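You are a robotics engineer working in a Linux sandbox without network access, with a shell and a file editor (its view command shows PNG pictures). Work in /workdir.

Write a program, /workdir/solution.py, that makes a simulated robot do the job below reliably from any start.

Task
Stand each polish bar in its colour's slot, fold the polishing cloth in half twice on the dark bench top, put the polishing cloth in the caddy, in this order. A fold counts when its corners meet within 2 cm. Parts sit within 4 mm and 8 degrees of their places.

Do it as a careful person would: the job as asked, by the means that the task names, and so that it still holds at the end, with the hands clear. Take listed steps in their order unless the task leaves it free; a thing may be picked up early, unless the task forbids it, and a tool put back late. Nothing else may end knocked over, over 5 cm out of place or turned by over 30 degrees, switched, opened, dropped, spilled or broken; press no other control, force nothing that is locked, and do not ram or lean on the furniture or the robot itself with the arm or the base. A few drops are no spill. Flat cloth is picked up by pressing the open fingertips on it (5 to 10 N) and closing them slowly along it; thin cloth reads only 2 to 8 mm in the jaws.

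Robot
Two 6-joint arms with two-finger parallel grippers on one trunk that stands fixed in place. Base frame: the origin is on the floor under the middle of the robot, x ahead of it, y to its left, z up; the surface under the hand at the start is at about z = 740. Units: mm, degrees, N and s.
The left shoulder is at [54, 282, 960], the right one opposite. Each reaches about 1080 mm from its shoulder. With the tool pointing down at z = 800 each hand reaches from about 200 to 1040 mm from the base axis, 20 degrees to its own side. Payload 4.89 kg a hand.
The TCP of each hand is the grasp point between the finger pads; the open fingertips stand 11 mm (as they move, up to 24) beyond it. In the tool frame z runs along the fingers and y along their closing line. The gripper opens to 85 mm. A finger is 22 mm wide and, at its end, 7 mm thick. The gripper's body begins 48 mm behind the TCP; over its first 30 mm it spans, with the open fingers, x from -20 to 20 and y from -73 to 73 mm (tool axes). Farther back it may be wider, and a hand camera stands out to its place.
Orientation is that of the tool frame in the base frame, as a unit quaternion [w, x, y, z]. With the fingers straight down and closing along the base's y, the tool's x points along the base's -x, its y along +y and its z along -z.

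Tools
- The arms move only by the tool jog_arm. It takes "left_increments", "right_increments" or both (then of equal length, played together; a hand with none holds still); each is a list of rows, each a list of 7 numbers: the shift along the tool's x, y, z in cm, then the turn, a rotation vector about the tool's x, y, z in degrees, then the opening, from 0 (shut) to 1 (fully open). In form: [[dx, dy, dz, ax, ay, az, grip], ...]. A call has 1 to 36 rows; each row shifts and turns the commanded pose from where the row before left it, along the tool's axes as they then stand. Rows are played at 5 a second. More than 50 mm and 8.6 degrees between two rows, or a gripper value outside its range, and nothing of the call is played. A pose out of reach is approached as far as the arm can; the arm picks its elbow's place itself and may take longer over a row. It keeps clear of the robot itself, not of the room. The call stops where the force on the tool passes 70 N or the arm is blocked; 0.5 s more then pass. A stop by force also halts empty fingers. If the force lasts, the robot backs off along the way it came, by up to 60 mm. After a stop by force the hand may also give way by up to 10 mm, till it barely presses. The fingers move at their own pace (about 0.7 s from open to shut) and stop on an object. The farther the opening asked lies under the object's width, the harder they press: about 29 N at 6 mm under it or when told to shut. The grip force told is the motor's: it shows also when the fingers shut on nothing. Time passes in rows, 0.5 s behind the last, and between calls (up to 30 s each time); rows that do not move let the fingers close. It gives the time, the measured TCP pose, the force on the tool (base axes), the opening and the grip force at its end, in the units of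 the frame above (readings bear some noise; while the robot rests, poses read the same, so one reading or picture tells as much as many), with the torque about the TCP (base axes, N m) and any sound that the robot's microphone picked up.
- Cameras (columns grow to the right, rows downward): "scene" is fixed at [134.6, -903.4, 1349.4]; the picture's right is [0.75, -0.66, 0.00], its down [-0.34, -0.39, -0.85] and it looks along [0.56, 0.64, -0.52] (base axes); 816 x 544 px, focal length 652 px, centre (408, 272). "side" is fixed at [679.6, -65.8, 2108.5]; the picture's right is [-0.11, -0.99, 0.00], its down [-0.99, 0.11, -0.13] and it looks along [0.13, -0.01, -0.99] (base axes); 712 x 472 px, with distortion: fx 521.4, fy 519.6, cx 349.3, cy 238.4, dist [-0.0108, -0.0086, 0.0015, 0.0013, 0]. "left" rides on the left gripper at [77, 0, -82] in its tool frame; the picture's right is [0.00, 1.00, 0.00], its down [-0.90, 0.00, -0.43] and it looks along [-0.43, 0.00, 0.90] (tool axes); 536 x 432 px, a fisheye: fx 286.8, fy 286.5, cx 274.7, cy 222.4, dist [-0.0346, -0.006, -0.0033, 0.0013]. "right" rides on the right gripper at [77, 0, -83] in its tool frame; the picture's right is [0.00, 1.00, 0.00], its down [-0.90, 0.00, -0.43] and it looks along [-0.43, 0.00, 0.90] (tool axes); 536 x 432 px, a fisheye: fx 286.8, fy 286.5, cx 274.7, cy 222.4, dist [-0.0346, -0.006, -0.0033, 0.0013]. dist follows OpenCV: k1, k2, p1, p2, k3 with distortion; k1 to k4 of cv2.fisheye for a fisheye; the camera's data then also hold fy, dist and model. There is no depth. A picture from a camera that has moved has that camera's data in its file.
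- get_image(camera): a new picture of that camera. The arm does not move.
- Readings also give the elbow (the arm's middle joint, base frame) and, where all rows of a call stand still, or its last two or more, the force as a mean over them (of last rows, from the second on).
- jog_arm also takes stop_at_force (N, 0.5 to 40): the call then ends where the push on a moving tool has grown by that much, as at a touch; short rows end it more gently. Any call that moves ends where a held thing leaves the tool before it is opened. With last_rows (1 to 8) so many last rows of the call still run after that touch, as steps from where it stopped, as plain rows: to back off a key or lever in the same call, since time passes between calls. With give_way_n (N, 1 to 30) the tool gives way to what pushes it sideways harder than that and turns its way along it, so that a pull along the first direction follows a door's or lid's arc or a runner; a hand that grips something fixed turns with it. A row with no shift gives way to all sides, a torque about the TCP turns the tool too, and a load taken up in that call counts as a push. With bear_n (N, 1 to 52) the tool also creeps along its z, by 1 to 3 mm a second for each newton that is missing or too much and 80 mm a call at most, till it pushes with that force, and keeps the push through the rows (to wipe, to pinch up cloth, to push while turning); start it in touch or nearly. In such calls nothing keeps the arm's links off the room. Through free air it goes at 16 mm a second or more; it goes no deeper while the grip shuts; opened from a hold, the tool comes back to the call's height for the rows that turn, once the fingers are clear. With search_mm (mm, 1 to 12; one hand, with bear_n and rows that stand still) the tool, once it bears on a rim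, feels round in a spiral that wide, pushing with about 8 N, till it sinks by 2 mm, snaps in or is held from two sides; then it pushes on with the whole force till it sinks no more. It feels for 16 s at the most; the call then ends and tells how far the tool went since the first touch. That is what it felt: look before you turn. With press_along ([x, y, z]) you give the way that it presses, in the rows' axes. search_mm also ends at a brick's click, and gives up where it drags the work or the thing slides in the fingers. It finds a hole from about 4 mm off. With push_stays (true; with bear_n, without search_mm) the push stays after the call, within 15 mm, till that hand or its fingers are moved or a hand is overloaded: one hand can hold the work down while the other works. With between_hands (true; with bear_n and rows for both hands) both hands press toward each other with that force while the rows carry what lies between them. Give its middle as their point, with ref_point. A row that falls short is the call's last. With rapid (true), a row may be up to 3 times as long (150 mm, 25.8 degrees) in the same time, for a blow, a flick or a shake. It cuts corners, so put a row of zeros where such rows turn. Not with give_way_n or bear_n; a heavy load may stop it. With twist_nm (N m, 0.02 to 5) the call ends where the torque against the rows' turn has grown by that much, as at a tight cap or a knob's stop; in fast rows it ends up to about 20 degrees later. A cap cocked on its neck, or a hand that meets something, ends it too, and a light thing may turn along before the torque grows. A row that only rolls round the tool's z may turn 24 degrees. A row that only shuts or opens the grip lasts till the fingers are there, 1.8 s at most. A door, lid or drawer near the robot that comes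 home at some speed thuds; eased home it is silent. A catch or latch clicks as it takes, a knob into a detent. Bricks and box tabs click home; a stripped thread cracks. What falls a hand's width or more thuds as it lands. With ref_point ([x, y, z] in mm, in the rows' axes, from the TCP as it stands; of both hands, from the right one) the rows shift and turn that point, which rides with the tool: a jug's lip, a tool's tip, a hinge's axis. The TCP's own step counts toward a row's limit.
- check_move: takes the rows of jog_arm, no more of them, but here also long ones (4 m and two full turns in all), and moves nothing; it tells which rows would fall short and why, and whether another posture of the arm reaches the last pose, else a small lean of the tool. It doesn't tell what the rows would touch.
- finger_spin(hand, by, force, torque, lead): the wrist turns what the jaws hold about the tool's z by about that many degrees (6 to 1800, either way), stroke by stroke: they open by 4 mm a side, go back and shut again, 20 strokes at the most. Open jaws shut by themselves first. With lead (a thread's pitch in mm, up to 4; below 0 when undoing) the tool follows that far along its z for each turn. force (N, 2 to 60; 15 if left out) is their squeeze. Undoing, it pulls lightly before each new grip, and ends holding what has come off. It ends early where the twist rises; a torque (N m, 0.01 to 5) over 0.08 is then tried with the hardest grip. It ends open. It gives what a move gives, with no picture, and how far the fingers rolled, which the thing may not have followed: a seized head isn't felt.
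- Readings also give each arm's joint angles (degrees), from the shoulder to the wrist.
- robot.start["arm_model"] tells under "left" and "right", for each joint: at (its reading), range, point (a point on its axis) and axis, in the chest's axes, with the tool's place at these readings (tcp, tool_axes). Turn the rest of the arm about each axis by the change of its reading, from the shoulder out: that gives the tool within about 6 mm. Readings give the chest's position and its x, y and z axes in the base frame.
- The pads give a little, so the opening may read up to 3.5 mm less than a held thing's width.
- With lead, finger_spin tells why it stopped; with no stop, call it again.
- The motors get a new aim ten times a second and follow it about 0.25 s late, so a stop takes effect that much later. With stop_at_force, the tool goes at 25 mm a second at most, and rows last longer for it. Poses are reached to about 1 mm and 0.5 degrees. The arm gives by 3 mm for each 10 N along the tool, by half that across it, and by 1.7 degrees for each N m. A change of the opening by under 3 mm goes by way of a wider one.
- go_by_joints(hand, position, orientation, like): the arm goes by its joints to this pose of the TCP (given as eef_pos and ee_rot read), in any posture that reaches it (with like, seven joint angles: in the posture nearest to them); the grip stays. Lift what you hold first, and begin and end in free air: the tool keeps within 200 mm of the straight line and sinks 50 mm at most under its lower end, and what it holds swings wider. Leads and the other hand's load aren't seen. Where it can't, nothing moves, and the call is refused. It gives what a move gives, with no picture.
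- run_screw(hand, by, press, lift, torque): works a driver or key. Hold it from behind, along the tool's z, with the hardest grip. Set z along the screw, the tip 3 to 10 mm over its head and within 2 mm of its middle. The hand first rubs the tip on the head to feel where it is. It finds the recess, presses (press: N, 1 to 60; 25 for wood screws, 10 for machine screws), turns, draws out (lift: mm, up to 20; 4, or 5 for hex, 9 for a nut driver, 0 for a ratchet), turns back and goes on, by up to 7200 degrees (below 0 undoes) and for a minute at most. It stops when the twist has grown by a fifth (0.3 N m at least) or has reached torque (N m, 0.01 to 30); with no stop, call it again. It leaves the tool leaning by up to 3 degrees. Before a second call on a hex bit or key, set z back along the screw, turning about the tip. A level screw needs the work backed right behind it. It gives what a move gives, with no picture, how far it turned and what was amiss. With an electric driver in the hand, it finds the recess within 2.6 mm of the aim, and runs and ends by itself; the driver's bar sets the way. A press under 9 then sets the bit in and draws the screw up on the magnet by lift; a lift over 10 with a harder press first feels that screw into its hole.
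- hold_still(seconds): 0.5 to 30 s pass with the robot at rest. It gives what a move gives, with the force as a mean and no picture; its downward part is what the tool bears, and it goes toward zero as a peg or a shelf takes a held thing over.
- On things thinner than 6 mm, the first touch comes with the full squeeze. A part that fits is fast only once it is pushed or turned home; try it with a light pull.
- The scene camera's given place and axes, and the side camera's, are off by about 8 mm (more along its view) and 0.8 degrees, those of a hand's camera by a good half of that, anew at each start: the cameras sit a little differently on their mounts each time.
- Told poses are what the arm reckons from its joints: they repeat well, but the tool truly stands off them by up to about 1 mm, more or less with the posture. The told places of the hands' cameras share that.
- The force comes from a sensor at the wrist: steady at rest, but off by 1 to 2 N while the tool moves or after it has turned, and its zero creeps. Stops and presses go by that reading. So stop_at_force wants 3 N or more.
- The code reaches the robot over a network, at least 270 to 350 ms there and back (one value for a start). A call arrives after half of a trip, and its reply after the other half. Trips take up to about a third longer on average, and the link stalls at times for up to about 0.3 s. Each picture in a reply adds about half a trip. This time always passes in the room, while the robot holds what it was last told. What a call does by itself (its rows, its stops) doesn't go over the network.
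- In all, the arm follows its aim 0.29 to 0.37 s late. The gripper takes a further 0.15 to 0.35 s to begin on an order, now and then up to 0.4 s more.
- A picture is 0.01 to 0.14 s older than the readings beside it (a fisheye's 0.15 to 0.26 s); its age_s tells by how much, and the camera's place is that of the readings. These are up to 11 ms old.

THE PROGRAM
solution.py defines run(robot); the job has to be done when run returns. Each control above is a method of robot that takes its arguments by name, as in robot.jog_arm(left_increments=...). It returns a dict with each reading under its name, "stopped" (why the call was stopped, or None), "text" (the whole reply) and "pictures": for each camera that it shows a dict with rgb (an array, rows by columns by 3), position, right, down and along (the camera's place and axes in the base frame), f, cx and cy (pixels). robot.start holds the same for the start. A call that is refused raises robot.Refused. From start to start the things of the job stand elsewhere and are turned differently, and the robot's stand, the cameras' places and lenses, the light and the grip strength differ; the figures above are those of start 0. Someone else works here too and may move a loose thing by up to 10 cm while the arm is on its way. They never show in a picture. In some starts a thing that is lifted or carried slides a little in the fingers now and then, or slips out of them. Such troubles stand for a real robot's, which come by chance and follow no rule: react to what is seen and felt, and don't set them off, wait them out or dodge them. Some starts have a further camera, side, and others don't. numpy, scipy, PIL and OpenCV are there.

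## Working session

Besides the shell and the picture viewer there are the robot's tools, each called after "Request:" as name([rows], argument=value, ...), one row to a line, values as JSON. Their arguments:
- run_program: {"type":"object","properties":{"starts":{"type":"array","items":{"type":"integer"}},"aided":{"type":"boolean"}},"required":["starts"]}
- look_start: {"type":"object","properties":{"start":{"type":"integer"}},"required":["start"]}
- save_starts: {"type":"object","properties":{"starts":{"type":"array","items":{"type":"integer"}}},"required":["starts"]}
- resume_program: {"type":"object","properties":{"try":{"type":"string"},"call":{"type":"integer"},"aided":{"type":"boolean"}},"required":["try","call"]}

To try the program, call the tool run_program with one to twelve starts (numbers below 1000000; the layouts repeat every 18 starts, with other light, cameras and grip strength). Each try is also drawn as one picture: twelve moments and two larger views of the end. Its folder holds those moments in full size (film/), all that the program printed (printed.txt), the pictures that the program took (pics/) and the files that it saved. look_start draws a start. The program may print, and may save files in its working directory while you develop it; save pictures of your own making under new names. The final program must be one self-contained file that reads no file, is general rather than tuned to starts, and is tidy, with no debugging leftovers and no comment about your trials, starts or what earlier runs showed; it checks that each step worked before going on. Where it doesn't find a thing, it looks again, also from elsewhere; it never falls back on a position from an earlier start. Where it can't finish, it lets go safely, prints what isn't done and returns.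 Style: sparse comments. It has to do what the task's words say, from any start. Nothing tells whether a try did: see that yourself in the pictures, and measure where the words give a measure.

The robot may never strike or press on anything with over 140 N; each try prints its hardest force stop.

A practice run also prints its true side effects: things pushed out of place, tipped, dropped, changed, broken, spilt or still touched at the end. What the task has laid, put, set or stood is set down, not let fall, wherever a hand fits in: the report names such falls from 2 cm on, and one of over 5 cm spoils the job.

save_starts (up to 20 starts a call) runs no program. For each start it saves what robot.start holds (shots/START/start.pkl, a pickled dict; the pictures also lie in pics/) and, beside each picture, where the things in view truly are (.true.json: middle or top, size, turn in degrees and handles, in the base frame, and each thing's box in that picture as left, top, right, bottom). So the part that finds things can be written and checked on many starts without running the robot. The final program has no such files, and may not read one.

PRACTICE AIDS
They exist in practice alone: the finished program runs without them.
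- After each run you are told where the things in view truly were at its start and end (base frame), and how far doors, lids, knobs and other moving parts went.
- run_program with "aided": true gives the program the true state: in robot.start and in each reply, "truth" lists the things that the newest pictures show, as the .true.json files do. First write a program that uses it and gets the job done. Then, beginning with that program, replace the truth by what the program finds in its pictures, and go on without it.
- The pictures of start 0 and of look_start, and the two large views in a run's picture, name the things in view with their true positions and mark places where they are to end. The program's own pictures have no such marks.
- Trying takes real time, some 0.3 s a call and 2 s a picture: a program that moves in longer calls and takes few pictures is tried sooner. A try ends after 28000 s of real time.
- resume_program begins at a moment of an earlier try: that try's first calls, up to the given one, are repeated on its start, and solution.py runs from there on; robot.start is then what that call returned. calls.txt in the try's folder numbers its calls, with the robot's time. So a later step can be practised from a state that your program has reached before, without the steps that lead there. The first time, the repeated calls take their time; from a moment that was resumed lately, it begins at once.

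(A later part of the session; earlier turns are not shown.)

```bash
cd /workdir; ls; ls src dev; wc -l src/*.py dev/*.py; cat src/a_geom.py
```

```text
dev
pics
runs
shots
solution.py
src
src_v1
src_v2
start0
dev:
build.sh
cam.py
core0.py
e1.py
e2.py
e3.py
e4.py
harness.py
m0.png
m1.png
m1.py
m2.png
m2.py
m3.py
m4.py
m5.py
mont.py
off.py
rk.py
shapes.py
sheet.py
sum.py
sum2.py
t.png
t1.py
t10.py
t11.py
t12.py
t2.py
t3.py
t4.py
t5.py
t6.py
t7.py
t8.py
t9.py
tile.py
x1.py
x2.py

src:
a_geom.py
b_fit.py
c_arms.py
d_bars.py
e_shape.py
f_cloth.py
   207 src/a_geom.py
   281 src/b_fit.py
   122 src/c_arms.py
   359 src/d_bars.py
   145 src/e_shape.py
   171 src/f_cloth.py
    20 dev/cam.py
    92 dev/core0.py
    31 dev/e1.py
    23 dev/e2.py
    30 dev/e3.py
    21 dev/e4.py
   107 dev/harness.py
     8 dev/m1.py
    13 dev/m2.py
    25 dev/m3.py
    66 dev/m4.py
    71 dev/m5.py
    10 dev/mont.py
    40 dev/off.py
     6 dev/rk.py
    12 dev/shapes.py
     6 dev/sheet.py
    10 dev/sum.py
     9 dev/sum2.py
    21 dev/t1.py
    17 dev/t10.py
    16 dev/t11.py
    20 dev/t12.py
    31 dev/t2.py
    16 dev/t3.py
    27 dev/t4.py
    16 dev/t5.py
    27 dev/t6.py
    17 dev/t7.py
    12 dev/t8.py
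    20 dev/t9.py
    13 dev/tile.py
    41 dev/x1.py
    78 dev/x2.py
  2257 total
"""Pack the polishing kit: bars into their slots, cloth spread, folded twice and laid in the caddy."""
import itertools

import cv2
import numpy as np
from scipy import ndimage
from scipy.optimize import least_squares, linear_sum_assignment
from scipy.spatial.transform import Rotation

HANDS = ("left", "right")
UP = np.array([0.0, 0.0, 1.0])
BENCH = 740.0

COLOURS = ("black", "brown", "white", "green", "blue", "red")
TONES = {  # log(red / green), log(blue / green) and their spreads
    "black": (0.05, -0.03, 0.12, 0.12), "brown": (0.38, -0.36, 0.09, 0.15), "white": (0.03, -0.07, 0.11, 0.14),
    "green": (-0.48, -0.45, 0.24, 0.24), "blue": (-0.31, 0.42, 0.2, 0.26), "red": (1.02, -0.1, 0.42, 0.24),
    "wood": (0.29, -0.42, 0.16, 0.22), "bench": (0.0, 0.0, 0.08, 0.1),
}

BAR, BAR_ROUNDING = np.array([36.0, 26.0, 75.0]), 2.5
CADDY = np.array([274.0, 224.0, 36.0])  # its x points to the row of slots
CADDY_FLOOR = 8.0
TRAY_X, TRAY = -23.0, np.array([212.0, 208.0])
SLOT_X, SLOT = 109.5, np.array([39.0, 29.0])
SLOT_YS = 35.0 * np.arange(2.5, -3, -1)


class Failure(Exception):
    pass


# ---------------------------------------------------------------- geometry

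def unit(v):
    v = np.asarray(v, float)
    return v / np.maximum(np.linalg.norm(v, axis=-1, keepdims=True), 1e-9)


def heading(degrees):
    a = np.radians(degrees)
    return np.array([np.cos(a), np.sin(a), 0.0])


def bearing(v):
    return float(np.degrees(np.arctan2(v[1], v[0])))


def wrap(degrees, period=360.0):
    return (degrees + period / 2) % period - period / 2


def dist(a, b):
    return float(np.linalg.norm(np.asarray(a, float) - b))


def at(xy, z):
    return np.array([xy[0], xy[1], z], float)


def turn(vector):
    return Rotation.from_rotvec(vector, degrees=True).as_matrix()


def rotvec(R):
    return Rotation.from_matrix(R).as_rotvec(degrees=True)


def tool(yaw=0.0, lean=0.0, roll=0.0):
    """Fingers down, the camera looking along heading yaw; lean swings them toward it, roll to its left."""
    return turn(yaw * UP) @ turn([roll, 0, 0]) @ turn([0, -lean, 0]) @ np.diag([-1.0, 1.0, -1.0])


def tip_length(width):
    return float(np.interp(width, [0, 20, 42, 60, 85], [24, 23.6, 21.6, 18.5, 11]))


def box_points(xs, ys, zs):
    return np.array(list(itertools.product(xs, ys, zs)), float)


# ---------------------------------------------------------------- pictures

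class View:
    """A picture of a hand camera with the tool pose at which it was taken."""

    def __init__(self, hand, picture, tcp, axes, width, error):
        self.hand, self.tcp, self.axes, self.width = hand, tcp, axes, width
        self.rgb = np.ascontiguousarray(picture["rgb"], np.uint8)
        self.focal = np.array([picture["f"], picture.get("fy", picture["f"])])
        self.centre = np.array([picture["cx"], picture["cy"]])
        self.fisheye = picture.get("model") == "fisheye"
        self.k = np.array(picture.get("dist", np.zeros(5)), float)
        frame = np.column_stack([picture["right"], picture["down"], picture["along"]])
        self.told = np.array(picture["position"], float), Rotation.from_matrix(frame).as_matrix()
        self.correct(error)
        self.colour = cv2.GaussianBlur(self.rgb.astype(np.float32), (0, 0), 0.7)
        self.tones = self._tones()
        self._maps = {}

    def corrected(self, error):
        position, frame = self.told
        return position + frame @ error[:3], frame @ turn(error[3:])

    def correct(self, error):
        self.position, self.frame = self.corrected(error)
        self.clear = self._clear_mask()

    def _radius(self, theta):
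        t = theta * theta
        return theta * (1 + t * (self.k[0] + t * (self.k[1] + t * (self.k[2] + t * self.k[3]))))

    def project(self, points, pose=None):
        position, frame = pose or (self.position, self.frame)
        c = (np.asarray(points, float) - position) @ frame
        r = np.maximum(np.hypot(c[..., 0], c[..., 1]), 1e-9)
        theta = np.minimum(np.arctan2(r, c[..., 2]), 1.5)
        radius = self._radius(theta) if self.fisheye else np.tan(theta)
        return self.centre + self.focal * c[..., :2] * (radius / r)[..., None]

    def local_rays(self, pixels):
        m = (np.asarray(pixels, float) - self.centre) / self.focal
        r = np.maximum(np.hypot(m[..., 0], m[..., 1]), 1e-9)
        theta = r.copy() if self.fisheye else np.arctan(r)
        for _ in range(8 * self.fisheye):
            theta += r - self._radius(theta)
        return np.concatenate([m * (np.sin(theta) / r)[..., None], np.cos(theta)[..., None]], -1)

    def rays(self, pixels):
        return self.local_rays(pixels) @ self.frame.T

    def on_level(self, pixels, z):
        d = self.rays(pixels)
        return self.position + d * ((z - self.position[2]) / np.minimum(d[..., 2], -1e-3))[..., None]

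    def outline(self, points):
        """Pixel outline of the convex hull of the points."""
        a, b = np.triu_indices(len(points), 1)
        t = np.linspace(0, 1, 5)[:, None, None]
        pixels = self.project(points[a] * t + points[b] * (1 - t)).reshape(-1, 2)
        return cv2.convexHull(np.round(pixels).astype(np.int32))

    def _clear_mask(self):
        clear = np.zeros(self.rgb.shape[:2], np.uint8)
        cv2.circle(clear, self.centre.astype(int).tolist(), int(0.99 * self.focal[0]), 1, -1)
        w, tip = self.width / 2, tip_length(self.width)
        parts = [box_points((-38, 32), (-40, 40), (-70, -52))]
        for s in (-1, 1):
            parts.append(box_points((-13, 13), (s * (w - 1), s * (w + 16)), (tip + 1.5, tip - 42)))
            parts.append(np.vstack([box_points((-19, 19), (s * w, s * (w + 33)), (tip - 30, tip - 50)),
                                    box_points((-22, 22), (s * 8, s * 76), (-62, -72))]))
        for part in parts:
            cv2.fillConvexPoly(clear, self.outline(self.tcp + part @ self.axes.T), 0)
        return clear

    def _tones(self):
        """Red and blue against green, and lightness, as logarithms relative to the bench top."""
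        log = np.log(self.colour + 4)
        pixels = self.project(Plan((660, -560), (1020, 560), 8).points(BENCH))
        seen = self.sample(log, pixels)[self.sees(pixels)]
        seen = seen[(np.ptp(seen, axis=1) < 0.25) & (seen.mean(1) > 4.0)]
        log -= np.median(seen, 0) if len(seen) > 20 else np.float32(4.95)
        return np.dstack([log[..., 0] - log[..., 1], log[..., 2] - log[..., 1], log.mean(2)])

    def likeness(self, name):
        """How much each pixel looks like the named colour, from 0 to 1."""
        if name not in self._maps:
            red, blue, light = np.moveaxis(self.tones, -1, 0)
            if name == "cloth":
                value = np.clip((-blue - np.maximum(1.5 * red, -3 * red)) / 0.36, 0, 1) * (light > -1.3)
            else:
                r, b, r_spread, b_spread = TONES[name]
                value = np.exp(-0.5 * (((red - r) / r_spread) ** 2 + ((blue - b) / b_spread) ** 2) ** 2)
            if name == "black":
                value *= np.clip((-light - 0.15) / 0.35, 0, 1)
            elif name == "white":
                value *= np.clip((light - 1.5 * blue - 0.08) / 0.22, 0, 1)
            self._maps[name] = value.astype(np.float32)
        return self._maps[name]

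    def sample(self, image, pixels):
        flat = np.asarray(pixels, np.float32).reshape(-1, 2)
        padded = np.pad(flat, ((0, 1024 - len(flat) % 1024), (0, 0))).reshape(-1, 1024, 2)
        values = cv2.remap(image, padded, None, cv2.INTER_LINEAR, borderValue=0)
        values = values.reshape(-1, *image.shape[2:])[:len(flat)]
        return values.reshape(*np.shape(pixels)[:-1], *image.shape[2:])

    def sees(self, pixels):
        return self.sample(self.clear * 255, pixels) > 250


class Plan:
    """A raster over the bench as seen from above: rows run along x, columns along y."""

    def __init__(self, low, high, step):
        self.low, self.step = np.array(low, float), step
        self.xy = np.stack(np.meshgrid(*(np.arange(a, b, step) for a, b in zip(low, high)), indexing="ij"), -1)
        self.shape = self.xy.shape[:2]

    def points(self, z):
        return np.concatenate([self.xy, np.full((*self.shape, 1), z)], -1)

    def place(self, col_row):
        return self.low + np.asarray(col_row, float)[..., ::-1] * self.step

    def cell(self, xy):
        return ((np.asarray(xy, float)[..., :2] - self.low) / self.step)[..., ::-1]
```

```bash
cd /workdir; cat src/b_fit.py
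```

```text
# ---------------------------------------------------------------- rigid things

class Box:
    """A rigid thing with the edges by which it is fitted to pictures."""

    def __init__(self, name, size, centre, axes, spacing, rounding=0.0):
        self.name, self.size, self.centre, self.axes = name, size, np.array(centre, float), axes
        self.rounding, self.quality, self.frame = rounding, 0.0, np.eye(3)
        self.edges = []
        for k in range(3):
            i, j = (k + 1) % 3, (k + 2) % 3
            for a, b in itertools.product((-1, 1), repeat=2):
                n, m = a * np.eye(3)[i], b * np.eye(3)[j]
                self.add_edge((n + m) * size / 2, np.eye(3)[k] * size, spacing, n, m)

    def add_edge(self, middle, span, spacing, face, other_face):
        count = max(int(np.linalg.norm(span) / spacing), 3)
        for t in (np.arange(count) + 0.5) / count - 0.5:
            self.edges.append([middle + 0.88 * t * span, unit(span), face, other_face])

    @property
    def yaw(self):
        return bearing(self.axes[:, 0])

    def world(self, local):
        return self.centre + np.asarray(local, float) @ self.axes.T

    def local(self, points):
        return (np.asarray(points, float) - self.centre) @ self.axes

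    def corners(self):
        return self.world(box_points(*[(-s / 2, s / 2) for s in self.size]))

    def gap(self, points):
        return np.linalg.norm(np.maximum(np.abs(self.local(points)) - self.size / 2, 0), axis=-1)

    def hides(self, eye, points):
        start, half = self.local(eye), self.size / 2 + 1.0
        run = self.local(points) - start
        run[np.abs(run) < 1e-6] = 1e-6
        t0, t1 = (-half - start) / run, (half - start) / run
        enter, leave = np.minimum(t0, t1).max(-1), np.maximum(t0, t1).min(-1)
        return (enter < leave) & (enter < 0.985) & (leave > 0)

    def moved(self, change):
        return self.centre + self.frame @ change[:3], turn(self.frame @ change[3:]) @ self.axes


def make_bar(name, centre, axes):
    return Box(name, BAR, centre, axes, 3.5, BAR_ROUNDING)


def make_caddy(xy, yaw):
    caddy = Box("wood", CADDY, at(xy, BENCH + CADDY[2] / 2), turn(yaw * UP), 9)
    openings = [((TRAY_X, 0), TRAY, 12)] + [((SLOT_X, y), SLOT, 6) for y in SLOT_YS]
    for middle, size, spacing in openings:
        for k, side in itertools.product((0, 1), (-1, 1)):
            offset = np.eye(3)[k] * side * size[k] / 2
            caddy.add_edge(at(middle, CADDY[2] / 2) + offset, np.eye(3)[1 - k] * size[1 - k], spacing, UP, UP)
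    return caddy


def visible_edges(view, box, others, outline_only=False):
    """Points on the box's edges that the view shows: (model points, pixels, outward normals, on outline)."""
    local, along, face, other_face = np.moveaxis(np.array(box.edges), 1, 0)
    sight = unit(box.local(view.position) - local)
    facing = np.stack([(sight * face).sum(1), (sight * other_face).sum(1)])
    outline = (facing.max(0) > 0.08) & (facing.min(0) < -0.03)
    keep = outline.copy() if outline_only else outline | (facing.min(0) > 0.12)
    bulge = unit(face * np.abs(facing[1])[:, None] + other_face * np.abs(facing[0])[:, None])
    local = local + box.rounding * (bulge - face - other_face)
    points = box.world(local)
    pixels = view.project(points)
    normal = unit(view.project(box.world(local + along)) - pixels)[:, ::-1] * [1, -1]
    inward = view.project(box.world(local - face - other_face)) - pixels
    normal *= np.where((inward * normal).sum(1) > 0, -1, 1)[:, None]
    keep &= view.sees(pixels) & (np.linalg.norm(points - view.position, axis=1) < 620)
    for other in others:
        if other is not box and not (other.name == "wood" and lies_in_tray(box, other)):
            keep &= ~other.hides(view.position, points)
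    return local[keep], pixels[keep], normal[keep], outline[keep]


def edge_marks(view, box, others, reach, by_likeness):
    """Where the picture shows the box's edges: (model points, picture normals, offsets, found, on outline)."""
    edges = visible_edges(view, box, others, by_likeness)
    steps = np.arange(-reach - 1.5, reach + 1.6, 0.5)
    line = edges[1][:, None] + edges[2][:, None] * steps[:, None]
    keep = view.sees(line).all(1)
    local, pixels, normal, outline, line = (part[keep] for part in (*edges, line))
    if by_likeness:
        profile = view.sample(view.likeness(box.name), line)
        strength, floor = profile[:, :-4] - profile[:, 4:], 0.15
    else:
        profile = view.sample(view.colour, line)
        strength, floor = np.linalg.norm(profile[:, :-2] - profile[:, 2:], axis=-1)[:, 1:-1], 4.0
    steps = steps[2:-2]
    best = (strength * np.exp(-0.5 * (steps / (1.2 * reach)) ** 2))[:, 1:-1].argmax(1) + 1
    before, peak, after = (strength[np.arange(len(best)), best + d] for d in (-1, 0, 1))
    shift = np.clip(0.5 * (after - before) / np.maximum(2 * peak - before - after, 1e-6), -1, 1)
    found = (peak > floor) & (np.abs(shift) < 1)
    return local, normal, (pixels * normal).sum(1) + steps[best] + 0.5 * shift, found, outline


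def snap(view, box, others, changes):
    """Applies that one of the changes which lays the box's edges best on the picture's."""
    local, _, normal, _ = visible_edges(view, box, others)
    if len(local):
        poses = [box.moved(change) for change in changes]
        pixels = view.project([centre + local @ axes.T for centre, axes in poses])
        step = view.sample(view.colour, pixels + 1.5 * normal) - view.sample(view.colour, pixels - 1.5 * normal)
        score = (np.minimum(np.linalg.norm(step, axis=-1), 35) * view.sees(pixels)).mean(1)
        box.centre, box.axes = poses[score.argmax()]


def lies_in_tray(box, caddy):
    return bool((np.abs(caddy.local(box.centre)[:2] - (TRAY_X, 0)) < TRAY / 2).all())


STANDING = np.array([30, 30, 0, 0, 0, 30.0])
LOOSE = np.array([15, 15, 15, 15, 15, 15.0])
ROUGH = ((10, True), (5, True), (2.5, False), (1.5, False))
FINE = ((3, False), (1.5, False))


def fit_boxes(views, boxes, others=(), stages=ROUGH, freedom=STANDING, errors=None):
    """Moves the boxes onto their edges in the views; with errors, also corrects the cameras' mounts."""
    free = np.flatnonzero(freedom)
    spread = np.concatenate([np.tile([5, 5, 5, 0.5, 0.5, 0.5], 2 * (errors is not None)), np.tile(freedom[free], len(boxes))])
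    first = 12 * (errors is not None)
    for reach, by_likeness in stages:
        marks = []
        for view in views:
            parts = [edge_marks(view, box, [*boxes, *others], reach, by_likeness) for box in boxes]
            owner = np.concatenate([np.full(p[3].sum(), k) for k, p in enumerate(parts)])
            marks.append((view, owner, *(np.concatenate([p[i][p[3]] for p in parts]) for i in range(3))))

        def poses(x):
            changes = np.zeros((len(boxes), 6))
            changes[:, free] = x[first:].reshape(len(boxes), -1)
            return [box.moved(change) for box, change in zip(boxes, changes)]

        def residuals(x):
            centres, axes = map(np.array, zip(*poses(x)))
            out = [0.3 * x / spread]
            for view, owner, local, normal, offset in marks:
                pose = view.corrected(x[:12].reshape(2, 6)[HANDS.index(view.hand)]) if first else None
                points = centres[owner] + np.einsum("nij,nj->ni", axes[owner], local)
                out.append((view.project(points, pose) * normal).sum(1) - offset)
            return np.concatenate(out)

        x = np.zeros(len(spread))
        if first:
            x[:12] = np.concatenate([errors[hand] for hand in HANDS])
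        x = least_squares(residuals, x, loss="cauchy", f_scale=0.3 * reach, max_nfev=12, x_scale=spread, ftol=1e-4).x
        for box, pose in zip(boxes, poses(x)):
            box.centre, box.axes = pose
        if first:
            errors.update(zip(HANDS, x[:12].reshape(2, 6)))
            for view in views:
                view.correct(errors[view.hand])
    for box in boxes:
        box.quality = fit_quality(views, box, [*boxes, *others])


def fit_quality(views, box, others):
    """Share of the visible outline that lies on an edge, times how well the colour inside agrees."""
    hits, inside = [], []
    for view in views:
        local, normal, offset, found, outline = edge_marks(view, box, others, 2.5, False)
        if outline.any():
            miss = np.abs((view.project(box.world(local)) * normal).sum(1) - offset)
            hits.append((found & (miss < 1.3))[outline])
            inset = local[outline] - 4 * np.sign(local[outline]) * (np.abs(local[outline]) > box.size / 2 - 2.5)
            inside.append(view.sample(view.likeness(box.name), view.project(box.world(inset))))
    if sum(map(len, hits)) < 12:
        return 0.0
    return float(np.concatenate(hits).mean() * min(1, np.concatenate(inside).mean() / 0.55))


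def agreement(views, name, points, others=()):
    """Mean likeness over the views of points shaped (..., samples, 3); nearer views count more."""
    total, weights = 0.0, 0.0
    for view in views:
        pixels = view.project(points)
        weight = view.sees(pixels) * np.minimum(1, (300 / np.linalg.norm(points - view.position, axis=-1)) ** 3)
        for other in others:
            weight = weight * ~other.hides(view.position, points)
        total = total + (weight * view.sample(view.likeness(name), pixels)).sum(-1)
        weights = weights + weight.sum(-1)
    return total / (weights + 0.08 * points.shape[-2])


def within_cloth(views, points, others=()):
    """Whether every view of a point shows cloth there."""
    seen, inside = np.zeros(points.shape[:-1], int), np.ones(points.shape[:-1], bool)
    for view in views:
        pixels = view.project(points)
        sees = view.sees(pixels)
        for other in others:
            sees &= ~other.hides(view.position, points)
        seen += sees
        inside &= ~sees | (view.sample(view.likeness("cloth"), pixels) > 0.5)
    return inside & (seen > 0)


def peaks(score, count, radius):
    tops = np.argwhere((score == ndimage.maximum_filter(score, radius)) & (score > 0.12))
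    return sorted(map(tuple, tops), key=lambda cell: -score[cell])[:count]


RESTS = (np.eye(3), turn([0, 90, 0]), turn([90, 0, 0]))


def find_bar(views, name, others, near=None, rests=RESTS[:1]):
    """The bar of this colour, standing or in one of the other rests, or None."""
    plan = Plan((570, -720), (1150, 680), 6) if near is None else Plan(near[:2] - 150, near[:2] + 150, 5)
    caddy = next((box for box in others if box.name == "wood"), None)
    bars = [box for box in others if box is not caddy]
    results = []
    for rest in rests:
        height = np.abs(rest[2]) @ BAR
        levels = BENCH + height * np.array([0.95, 0.8, 0.55, 0.3])
        score = agreement(views, name, np.stack([plan.points(z) for z in levels], -2))
        score -= ndimage.uniform_filter(score, int(130 / plan.step))
        for cell in peaks(score, 3, int(40 / plan.step)):
            bar = make_bar(name, at(plan.xy[cell], BENCH + height / 2), rest)
            if caddy and caddy.gap(at(bar.centre, BENCH + 10)) == 0:
                bar.centre[2] += CADDY_FLOOR
            shifts = box_points(np.arange(-16, 17, 4), np.arange(-16, 17, 4), [0]) * (1 if rest is RESTS[0] else 1.5)
            inner = box_points(*[np.linspace(3 - s / 2, s / 2 - 3, 3) for s in BAR]) @ rest.T
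            turns = np.array([turn(a * UP) for a in range(0, 180, 12)])
            points = bar.centre + shifts[:, None, None] + np.einsum("aij,nj->ani", turns, inner)
            fits = ndimage.uniform_filter1d(agreement(views, name, points), 2, axis=1, mode="wrap")
            i, a = np.unravel_index(fits.argmax(), fits.shape)
            bar.centre, bar.axes = bar.centre + shifts[i], turns[a] @ rest
            if all(dist(bar.centre, other.centre) > 20 for other in bars):
                bar.quality = fits.max()
                results.append((bar, fits.max() * score[cell]))
    return [bar for bar, _ in sorted(results, key=lambda r: -r[1])]


def find_caddy(views):
    """The caddy and the colours of its slots, in the order of SLOT_YS."""
    plan = Plan((520, -800), (1300, 760), 6)
    wood = agreement(views, "wood", plan.points(BENCH + 22)[..., None, :]).astype(np.float32)
    bench = agreement(views, "bench", plan.points(BENCH + 22)[..., None, :]).astype(np.float32)
    grid = (np.indices((65, 65)).transpose(1, 2, 0) - 32) * plan.step
    best = (-np.inf, None, None)
    for yaw in range(0, 180, 5):
        beyond = (np.abs(grid @ turn(yaw * UP)[:2, :2]) - CADDY[:2] / 2).max(-1)
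        inner, ring = (beyond < 0).astype(np.float32), ((beyond > 8) & (beyond < 30)).astype(np.float32)
        score = cv2.filter2D(wood - bench, -1, inner / inner.sum()) + cv2.filter2D(bench - wood, -1, ring / ring.sum())
        best = max(best, (score.max(), yaw, np.unravel_index(score.argmax(), score.shape)), key=lambda b: b[0])
    if best[0] < 0.7:
        return None
    choices = [make_caddy(plan.xy[best[2]], best[1] + flip) for flip in (0, 180)]
    fit_boxes(views, choices[:1], stages=ROUGH[:2])
    choices[1].centre, choices[1].axes = choices[0].moved(np.array([0, 0, 0, 0, 0, 180.0]))
    band = box_points(np.arange(80, 137, 4), np.arange(-104, 105, 4), [12])
    return max(choices, key=lambda c: sum(agreement(views, name, c.world(band)) for name in ("green", "blue", "red")))


def slot_colours(views, caddy):
    marks = box_points((86.5, 133), (-9, 0, 9), [CADDY[2] / 2])
    points = caddy.world(marks + np.outer(SLOT_YS, [0, 1, 0])[:, None])
    votes = np.array([agreement(views, name, points) for name in COLOURS])
    names, slots = linear_sum_assignment(-votes)
    return {COLOURS[n]: SLOT_YS[s] for n, s in zip(names, slots)}


def refit_bar(views, bar, others, turns=(0, 30, 60, 90, 120, 150)):
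    """The best of several fits that begin at different turns."""
    fits = [make_bar(bar.name, bar.centre, turn(a * UP) @ bar.axes) for a in turns]
    for fit in fits:
        fit_boxes(views, [fit], others)
        if fit.quality > 0.9:
            break
    return max(fits, key=lambda fit: fit.quality)
```

```bash
cd /workdir; cat src/c_arms.py
```

```text
# ---------------------------------------------------------------- arms

SIDE = {"left": 1.0, "right": -1.0}
OTHER = {"left": "right", "right": "left"}
SHOULDER = {hand: np.array([60.0, 420.0 * side, 960.0]) for hand, side in SIDE.items()}
TRAVEL_Z = 925.0


def pose(point, yaw=0.0, lean=0.0, roll=0.0):
    return np.array([*point, yaw, lean, roll], float)


def shifted(p, offset):
    return p + np.array([*offset, 0, 0, 0])


def raised(p, z):
    return shifted(p, (0, 0, max(z - p[2], 0)))


def angles_of(axes, near_yaw=0.0):
    yaw, roll, pitch = Rotation.from_matrix(axes @ tool()).as_euler("ZXY", degrees=True)
    return near_yaw + wrap(yaw - near_yaw), -pitch, roll


def reach_margin(hand, p):
    """Millimetres of stretch, or degrees of joint travel, that the arm has left at this pose."""
    side, axes = SIDE[hand], tool(*p[3:6])
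    wrist = p[:3] - 242 * axes[:, 2] - SHOULDER[hand]
    azimuth = bearing(wrist) + side * np.degrees(np.arcsin(min(134 / np.hypot(*wrist[:2]), 1)))
    normal = heading(azimuth + 90)
    link = unit(np.cross(axes[:, 2], normal))
    stretch = np.linalg.norm((wrist - 100 * link) @ np.column_stack([heading(azimuth), UP]))
    spin = np.degrees(np.arctan2(axes[:, 1] @ link, -axes[:, 0] @ link))
    tilt = np.degrees(np.arcsin(abs(axes[:, 2] @ normal)))
    return min(800 - stretch, stretch - 210, 160 - abs(spin), 165 - abs(p[3] - azimuth), 65 - tilt)


def reaches(hand, *poses):
    return all(reach_margin(hand, p) > 0 for p in poses)


class Arms:
    """Moves the hands through poses (x, y, z, yaw, lean, roll); a seventh number is the opening in mm."""

    def __init__(self, robot):
        self.robot = robot
        self.errors = {hand: np.zeros(6) for hand in HANDS}
        self.pose = {hand: np.zeros(6) for hand in HANDS}
        self._note(robot.start)
        self.opening = {hand: min(self.width(hand), 85.0) for hand in HANDS}

    def _note(self, reply):
        self.reply = reply
        for hand in HANDS:
            w, *vector = reply[hand + "_ee_rot"]
            axes = Rotation.from_quat([*vector, w]).as_matrix()
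            self.pose[hand] = pose(reply[hand + "_eef_pos"], *angles_of(axes, self.pose[hand][3]))

    def width(self, hand):
        return float(self.reply[hand + "_gripper_width"])

    def force(self, hand):
        return np.array(self.reply[hand + "_wrist_force"], float)

    def axes(self, hand):
        return tool(*self.pose[hand][3:])

    def move(self, paths, step=42.0, spin=8.0, least=1, **options):
        """Plays the hands' paths together; returns why the robot stopped early, or None."""
        now = {hand: np.append(self.pose[hand], self.opening[hand]) for hand in paths}
        rows = {hand: [] for hand in paths}
        for k in range(max(map(len, paths.values()))):
            goals = {hand: np.append(path[min(k, len(path) - 1)], now[hand][6])[:7] for hand, path in paths.items()}
            count = int(np.ceil(max(least, *(dist(goals[h][:3], now[h][:3]) / step for h in paths),
                                    *(np.abs(goals[h] - now[h])[3:6].sum() / spin for h in paths))))
            for hand in paths:
                for a, b in itertools.pairwise(np.linspace(now[hand], goals[hand], count + 1)):
                    axes = tool(*a[3:6])
                    rows[hand].append([*((b - a)[:3] @ axes / 10), *rotvec(axes.T @ tool(*b[3:6])), np.clip(b[6] / 85, 0, 1)])
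            now = goals
        total = len(next(iter(rows.values())))
        for part in np.array_split(np.arange(total), -(-total // 36)):
            chunk = {hand: np.array(rows[hand])[part] for hand in paths}
            self._note(self.robot.jog_arm(**{h + "_increments": c.tolist() for h, c in chunk.items()}, **options))
            self.opening.update({hand: 85 * c[-1, 6] for hand, c in chunk.items()})
            if self.reply["stopped"]:
                return self.reply["stopped"]
        return None

    def go(self, hand, *path, **options):
        return self.move({hand: path}, **options)

    def grip(self, hand, opening):
        return self.go(hand, np.append(self.pose[hand], opening))

    def route(self, hand, goal, height=TRAVEL_Z):
        """Up, across and down to the goal; the high parts are drawn in where the arm is too short."""
        corners = []
        for end in (self.pose[hand], goal):
            corner = raised(end[:6], height)
            for _ in range(40):
                if reaches(hand, corner):
                    break
                corner = shifted(corner, -4 * heading(bearing(corner[:3] - SHOULDER[hand])))
            corners.append(np.append(corner, end[6:]))
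        return [*corners, goal]

    def travel(self, goals, height=TRAVEL_Z, **options):
        goals = dict(goals)
        if len(goals) == 1:
            (hand, goal), = goals.items()
            idle = OTHER[hand]
            if SIDE[idle] * (self.pose[idle][1] - goal[1]) < 420:
                goals[idle] = pose((560, 480 * SIDE[idle], 1000))
        return self.move({hand: self.route(hand, goal, height) for hand, goal in goals.items()}, **options)

    def look(self, hand):
        picture = self.robot.get_image(camera=hand)["pictures"][hand]
        return View(hand, picture, self.pose[hand][:3].copy(), self.axes(hand), self.width(hand), self.errors[hand])
```

```bash
cd /workdir; cat src/d_bars.py
```

```text
# ---------------------------------------------------------------- the bench and what is on it

SURVEY = ((720, 470, 1050, 0, 0), (720, 170, 1050, 0, 0), (800, 230, 930, 75, 0), (800, 330, 930, -75, 0),
          (760, 300, 900, 0, 30), (740, 300, 1000, 0, -15))
LEANS = (0, 8, 14, 18, 22, 26)


class Bench:
    def __init__(self, arms):
        self.arms, self.caddy, self.slots, self.bars, self.views = arms, None, {}, {}, []

    def things(self, but=None):
        return [self.caddy] + [bar for name, bar in self.bars.items() if name != but]

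    def slot(self, name, lift=0.0):
        return self.caddy.world([SLOT_X, self.slots[name], CADDY_FLOOR + (BAR[2] - CADDY[2]) / 2 + lift])

    def survey(self, stations=SURVEY, offset=(0, 0, 0)):
        self.views = []
        for x, y, z, yaw, lean in stations:
            goals = {hand: np.append(shifted(pose((x, y - 620 * (hand == "right"), z), yaw, lean), offset), 85) for hand in HANDS}
            self.arms.travel(goals)
            self.views += [self.arms.look(hand) for hand in HANDS]

    def find_all(self):
        for offset in ((0, 0, 0), (-40, 60, 40), (20, -60, 20)):
            self.survey(offset=offset)
            self.caddy = find_caddy(self.views)
            if self.caddy:
                break
        else:
            raise Failure("the caddy was not found")
        for name in COLOURS:
            self.bars.update({name: bar for bar in find_bar(self.views, name, self.things())[:1]})
        fit_boxes(self.views, self.things(), errors=self.arms.errors, stages=((12, True),) + ROUGH)
        for name in list(self.bars):
            self.bars[name] = refit_bar(self.views, self.bars[name], self.things(name))
        fit_boxes(self.views, self.things(), errors=self.arms.errors, stages=FINE)
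        self.slots = slot_colours(self.views, self.caddy)

    def bare(self, points):
        """Whether the survey showed bare bench top at all of these points."""
        return agreement(self.views, "bench", points[..., None, :]).min(-1) > 0.35


def hand_points(opening):
    """Points on the fingers, the gripper's body and the camera, in the tool frame."""
    w, tip = opening / 2, tip_length(opening)
    finger = np.vstack([box_points((-11, 0, 11), (w, w + 7), (tip,)), box_points((-11, 0, 11), (w + 13,), (tip - 10, tip - 25)),
                        box_points((-16, 16), (w + 26,), (-25,)), box_points((-20, 20), (35, 73), (-48,))])
    return np.vstack([finger, finger * [1, -1, 1], box_points((55, 77, 99), (-22, 0, 22), (-65, -100))])


def clearance(p, opening, things):
    points = p[:3] + hand_points(opening) @ tool(*p[3:6]).T
    gaps = [points[:, 2].min() - BENCH + 4]
    for thing in things:
        gap = thing.gap(points)
        if thing.name == "wood":
            inside = TRAY / 2 - np.abs(thing.local(points)[:, :2] - (TRAY_X, 0))
            gap = np.maximum(gap, np.minimum(inside.min(1), points[:, 2] - BENCH - CADDY_FLOOR + 4))
        gaps.append(gap.min())
    return min(gaps)


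def stands(bar):
    return abs(bar.axes[2, 2]) > 0.9


class Grasp:
    """A way to hold a bar: across its side of the given size, with the tool at this yaw and lean."""

    def __init__(self, hand, bar, side, yaw, lean, depth):
        self.hand, self.side, self.depth, self.size, self.opening = hand, side, depth, BAR[side], BAR[side] + 16
        along, tip = tool(yaw, lean)[:, 2], tip_length(self.size)
        if stands(bar):
            point = bar.centre + UP * (BAR[2] - depth) / 2 - along * (tip + depth / 2 / along[2])
        else:
            low = bar.corners()[:, 2].min() + 4 + 11 * abs(np.sin(np.radians(lean)))
            point = at(bar.centre - 6 * np.sign(lean) * heading(yaw), low) - along * tip
        self.pose = pose(point, yaw, lean)
        self.hover = shifted(self.pose, (0, 0, 60 if stands(bar) else 90))
        self.hold(bar, self.pose)

    def hold(self, bar, p):
        axes = tool(*p[3:])
        self.offset, self.axes = (bar.centre - p[:3]) @ axes, axes.T @ bar.axes

    def bar_at(self, name, p):
        axes = tool(*p[3:])
        bar = make_bar(name, p[:3] + axes @ self.offset, axes @ self.axes)
        bar.frame = axes
        return bar

    def upright_at(self, centre, yaw):
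        """The tool pose that stands the held bar there, with the jaws' faces along that yaw."""
        long = self.axes[:, 2]
        leans = [wrap(np.degrees(np.arctan2(-s * long[0], -s * long[2]))) for s in (1, -1)]
        lean = min(leans, key=abs)
        return pose(centre - tool(yaw, lean) @ self.offset, yaw, lean)


def cloth_beside(bench, bar, side):
    """How much cloth stands where the fingers would take this side of the bar, from 0 to 1."""
    spots = box_points((-13, -6, 0, 6, 13), [s * (BAR[side] / 2 + k) for s in (-1, 1) for k in (3, 7, 12)], [BAR[2] / 2 - 19])
    return within_cloth(bench.views, bar.world(spots[:, [1 - side, side, 2]]), bench.things()).mean() if stands(bar) else 0


def grasps(bench, bar):
    """All grasps within reach and with room for the hand, the easiest first."""
    options = []
    for side in (side for side in (1, 0) if abs(bar.axes[2, side]) < 0.5):
        cloth = cloth_beside(bench, bar, side)
        for hand, flip, lean in itertools.product(HANDS, (90, -90), LEANS if stands(bar) else (25, 38, -52, -65)):
            yaw = wrap(bearing(bar.axes[:, side]) + flip)
            grasp = Grasp(hand, bar, side, yaw, lean, 9 if cloth > 0.15 else 15)
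            if reaches(hand, grasp.pose, grasp.hover):
                room = clearance(grasp.pose, grasp.opening, bench.things(bar.name))
                twist = abs(yaw - bearing(bar.centre - SHOULDER[hand]))
                grasp.risk = 6 * max(8 - room, 0) + 200 * max(cloth - 0.15, 0)
                grasp.cost = grasp.risk + twist / 10 + abs(lean) / 3 + abs(bar.centre[1] - SHOULDER[hand][1]) / 50
                options += [grasp] * bool(room > 0)
    return sorted(options, key=lambda grasp: grasp.cost)


def slot_yaw(bench, name, grasp):
    """The yaw at which this grasp takes the bar into its slot, or None."""
    for yaw in sorted((wrap(bench.caddy.yaw + flip) for flip in (0, 180)), key=abs):
        if grasp.side == 1 and reaches(grasp.hand, *(grasp.upright_at(bench.slot(name, lift), yaw) for lift in (0, 82))):
            return yaw
    return None


def direct_grasp(bench, bar):
    options = grasps(bench, bar) if stands(bar) else []
    safe = (grasp for grasp in options if grasp.risk < options[0].risk + 20)
    return next((grasp for grasp in safe if slot_yaw(bench, bar.name, grasp) is not None), None)


def stopover(bench, bar, grasp):
    """A pose that stands the held bar on bare bench, where a hand can take it on to its slot."""
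    things = bench.things(bar.name)
    spots = Plan((660, -560), (920, 420), 30).points(BENCH).reshape(-1, 3)
    spots = spots[bench.bare(spots[:, None] + box_points((-35, 0, 35), (-35, 0, 35), [0]))]
    room = np.min([thing.gap(spots + 20 * UP) for thing in things], 0)
    cost = np.linalg.norm(spots - bar.centre, axis=1) + 8 * np.maximum(80 - room, 0) + 2 * np.maximum(spots[:, 0] - 760, 0)
    for spot in spots[np.argsort(cost)][:150]:
        for yaw in sorted((0, 45, -45, 90, -90), key=lambda a: abs(a - grasp.pose[3])):
            goal = grasp.upright_at(spot + UP * BAR[2] / 2, yaw)
            if reaches(grasp.hand, goal, shifted(goal, (0, 0, 90))) and clearance(goal, grasp.opening, things) > 12:
                if direct_grasp(bench, grasp.bar_at(bar.name, goal)):
                    return goal
    return None


def plan_bar(bench, name):
    """A grasp, and a stopover if that grasp cannot take the bar to its slot."""
    bar = bench.bars[name]
    grasp = direct_grasp(bench, bar)
    if grasp:
        return grasp, None
    for grasp in grasps(bench, bar)[:6]:
        goal = stopover(bench, bar, grasp)
        if goal is not None:
            return grasp, goal
    return None, None


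# ---------------------------------------------------------------- the bars

GOOD_FIT = 0.5


def look_for_bar(bench, name, views, near=None):
    """Fits the bar anew from these views, standing or lying; returns whether it was found."""
    others = bench.things(name)
    for rests in (RESTS[:1], RESTS[1:]):
        fits = [refit_bar(views, bar, others, (0, 90)) for bar in find_bar(views, name, others, near, rests)[:3]]
        best = max(fits, key=lambda bar: bar.quality, default=None)
        if best and best.quality > GOOD_FIT + 0.1:
            bench.bars[name] = best
            return True
    return False


def search_bar(bench, name, hand=None):
    """Looks round the place where the bar was last, then over the whole bench."""
    arms, last = bench.arms, bench.bars.pop(name, None)
    if last and hand:
        views = []
        for side in (-1, 1):
            azimuth = bearing(last.centre - SHOULDER[hand]) + 30 * side
            goal = pose(at(last.centre - 90 * heading(azimuth), 960), azimuth, 5)
            arms.travel({hand: np.append(arms.route(hand, goal)[1], 85)})
            views.append(arms.look(hand))
        if look_for_bar(bench, name, views, last.centre):
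            return True
    for offset in ((0, 0, 0), (40, -70, 0)):
        bench.survey(offset=offset)
        if look_for_bar(bench, name, bench.views):
            return True
    return False


def holds_bar(arms, grasp):
    return abs(arms.width(grasp.hand) - grasp.size + 1) < 4


def pick_bar(bench, name):
    """Returns the grasp and the stopover, if any, once the bar is held and lifted."""
    arms = bench.arms
    grasp, goal = plan_bar(bench, name)
    if grasp is None:
        return None, None
    hand, bar = grasp.hand, bench.bars[name]
    arms.travel({hand: np.append(grasp.hover, 70)})
    fit = refit_bar([arms.look(hand)], bar, bench.things(name), (0, 25, -25))
    note('refit', fit, bar)
    if fit.quality < GOOD_FIT:
        search_bar(bench, name, hand)
        return None, None
    bench.bars[name] = fit
    yaw = grasp.pose[3] + wrap(bearing(fit.axes[:, grasp.side]) + 90 - grasp.pose[3], 180)
    grasp = Grasp(hand, fit, grasp.side, yaw, grasp.pose[4], grasp.depth)
    if dist(fit.centre, bar.centre) > 12 or reach_margin(hand, grasp.pose) < -5:
        return None, None
    arms.go(hand, np.append(grasp.hover, grasp.opening), shifted(grasp.pose, (0, 0, 26 if stands(fit) else 44)), step=25)
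    if not arms.go(hand, grasp.pose, step=5, stop_at_force=8):
        arms.grip(hand, 0)
        if holds_bar(arms, grasp):
            arms.go(hand, shifted(arms.pose[hand], (0, 0, 12)), grasp.hover, step=20)
            return grasp, goal
        arms.grip(hand, grasp.opening)
    arms.go(hand, grasp.hover)
    search_bar(bench, name, hand)
    return None, None


def check_hold(bench, name, grasp):
    """Measures how the bar sits in the fingers; returns the view, or None if the bar is gone."""
    arms, hand = bench.arms, grasp.hand
    if not holds_bar(arms, grasp):
        return None
    view = arms.look(hand)
    fits = []
    for span, swing in ((3, 0), (20, 24)):
        fit = grasp.bar_at(name, arms.pose[hand])
        snap(view, fit, (), [(x, 0, z, 0, a, 0) for x in np.linspace(-span, span, min(2 * span + 1, 21))
                             for z in range(-2, 15) for a in range(-swing, swing + 1, 3)])
        fit_boxes([view], [fit], stages=FINE, freedom=np.array([2, 1, 2, 0, swing / 12, 0]))
        note('hold', fit, ((fit.centre - grasp.bar_at(name, arms.pose[hand]).centre) @ arms.axes(hand)).round(1))
        fits.append(fit)
    bar = fits[fits[1].quality > fits[0].quality + 0.2]
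    if bar.quality > GOOD_FIT:
        grasp.hold(bar, arms.pose[hand])
    return view


def release_bar(arms, grasp, gap):
    arms.grip(grasp.hand, grasp.size + gap)
    arms.go(grasp.hand, shifted(arms.pose[grasp.hand], (0, 0, 25)), step=10)
    arms.go(grasp.hand, arms.route(grasp.hand, arms.pose[grasp.hand])[0])


def stand_bar(bench, name, grasp, goal):
    arms, hand = bench.arms, grasp.hand
    centre = grasp.bar_at(name, goal).centre
    arms.travel({hand: shifted(goal, (0, 0, 45))}, height=TRAVEL_Z + 15, step=32)
    if check_hold(bench, name, grasp) is None:
        return False
    goal = grasp.upright_at(centre, goal[3])
    arms.go(hand, shifted(goal, (0, 0, 45)), shifted(goal, (0, 0, 10)), step=20)
    arms.go(hand, shifted(goal, (0, 0, -4)), step=5, stop_at_force=5)
    held = holds_bar(arms, grasp)
    bench.bars[name] = grasp.bar_at(name, goal)
    release_bar(arms, grasp, 16)
    return held


def track_caddy(bench, view, held):
    """Refines the caddy's place from a close view; returns whether it is still about there."""
    fit, others = make_caddy(bench.caddy.centre, bench.caddy.yaw), [*bench.bars.values(), held]
    snap(view, fit, others, [(x, y, 0, 0, 0, a) for x in range(-6, 7, 2) for y in range(-6, 7, 2) for a in (-1.5, 0, 1.5)])
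    fit_boxes([view], [fit], others, stages=FINE)
    note('caddy', fit, bench.caddy)
    if fit.quality > GOOD_FIT:
        bench.caddy = fit
    return fit.quality > GOOD_FIT


def tipped(p, pivot, degrees):
    """The pose swung about its closing line through the pivot."""
    swing = turn(-degrees * heading(p[3] + 90))
    return pose(pivot + swing @ (p[:3] - pivot), p[3], p[4] + degrees)


def slot_bar(bench, name, grasp):
    """Takes the held bar into its slot as far as the fingers fit; after a miss, with one edge first."""
    arms, hand = bench.arms, grasp.hand
    yaw, depth = slot_yaw(bench, name, grasp), CADDY[2] - CADDY_FLOOR
    bench.bars.pop(name)
    crowded = any(dist(bar.centre, bench.slot(name)) < 50 for bar in bench.bars.values())

    def above(lift, ahead=0.0, aside=0.0):
        angle = yaw + wrap(bench.caddy.yaw - yaw, 180)
        return grasp.upright_at(bench.slot(name, lift) + ahead * heading(angle) + aside * heading(angle + 90), angle)

    arms.travel({hand: above(depth + 52)}, height=TRAVEL_Z + 10, step=32)
    for tilt, aside in ((0, 0), (14, 0), (14, 1.5), (14, -1.5), (0, 0), (14, 3), (14, -3)):
        view = check_hold(bench, name, grasp)
        if view is None:
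            return
        track_caddy(bench, view, grasp.bar_at(name, arms.pose[hand]))
        entered = above(depth - 6, -tilt / 10, aside)
        edge = bench.slot(name, depth - BAR[2] / 2) - SLOT[0] / 2 * heading(entered[3])
        entry = shifted(tipped(entered, edge, tilt), tilt / 2 * heading(entered[3]))
        fingertips = above(0)[:3] + tip_length(grasp.size) * tool(*above(0)[3:])[:, 2]
        lift = max(bench.slot(name, BAR[2] / 2)[2] - 2 - fingertips[2], 0) if crowded else -3
        arms.go(hand, shifted(entry, 45 * UP), shifted(entry, 16 * UP), step=20)
        righting = [tipped(entered, edge, angle) for angle in range(tilt, -1, -7)]
        arms.go(hand, shifted(entry, 12 * UP), entry, *righting, above(lift, 0, aside), step=5, spin=3, stop_at_force=6)
        short = arms.pose[hand][2] - above(0)[2]
        note('short', short, lift)
        if short < depth - 11 and holds_bar(arms, grasp):
            return release_bar(arms, grasp, 4.5)
        arms.go(hand, shifted(arms.pose[hand], 25 * UP), above(depth + 30), step=15)
    raise Failure("the " + name + " bar would not go into its slot")


def in_slot(bench, name, view):
    bar = make_bar(name, bench.slot(name), bench.caddy.axes)
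    snap(view, bar, bench.things(name), [(x, y, z, 0, 0, 0) for x in (-2, 0, 2) for y in (-2, 0, 2) for z in range(0, 30, 2)])
    fit_boxes([view], [bar], bench.things(name), stages=FINE, freedom=np.array([2, 2, 2, 0, 0, 0]))
    note('in slot', bar)
    if bar.quality > 0.4 and dist(bar.centre, bench.slot(name)) < 7:
        bench.bars[name] = make_bar(name, bench.slot(name), bench.caddy.axes)
        return True
    return False


def place_bar(bench, name):
    arms = bench.arms
    for _ in range(8):
        if name not in bench.bars and not search_bar(bench, name):
            return False
        if dist(bench.bars[name].centre[:2], bench.slot(name)[:2]) < 6:
            return True
        grasp, goal = pick_bar(bench, name)
        if grasp is None or (goal is not None and stand_bar(bench, name, grasp, goal)):
            continue
        if goal is None:
            slot_bar(bench, name, grasp)
            if in_slot(bench, name, arms.look(grasp.hand)):
                return True
        bench.bars[name] = grasp.bar_at(name, arms.pose[grasp.hand])
        search_bar(bench, name, grasp.hand)
    return False
```

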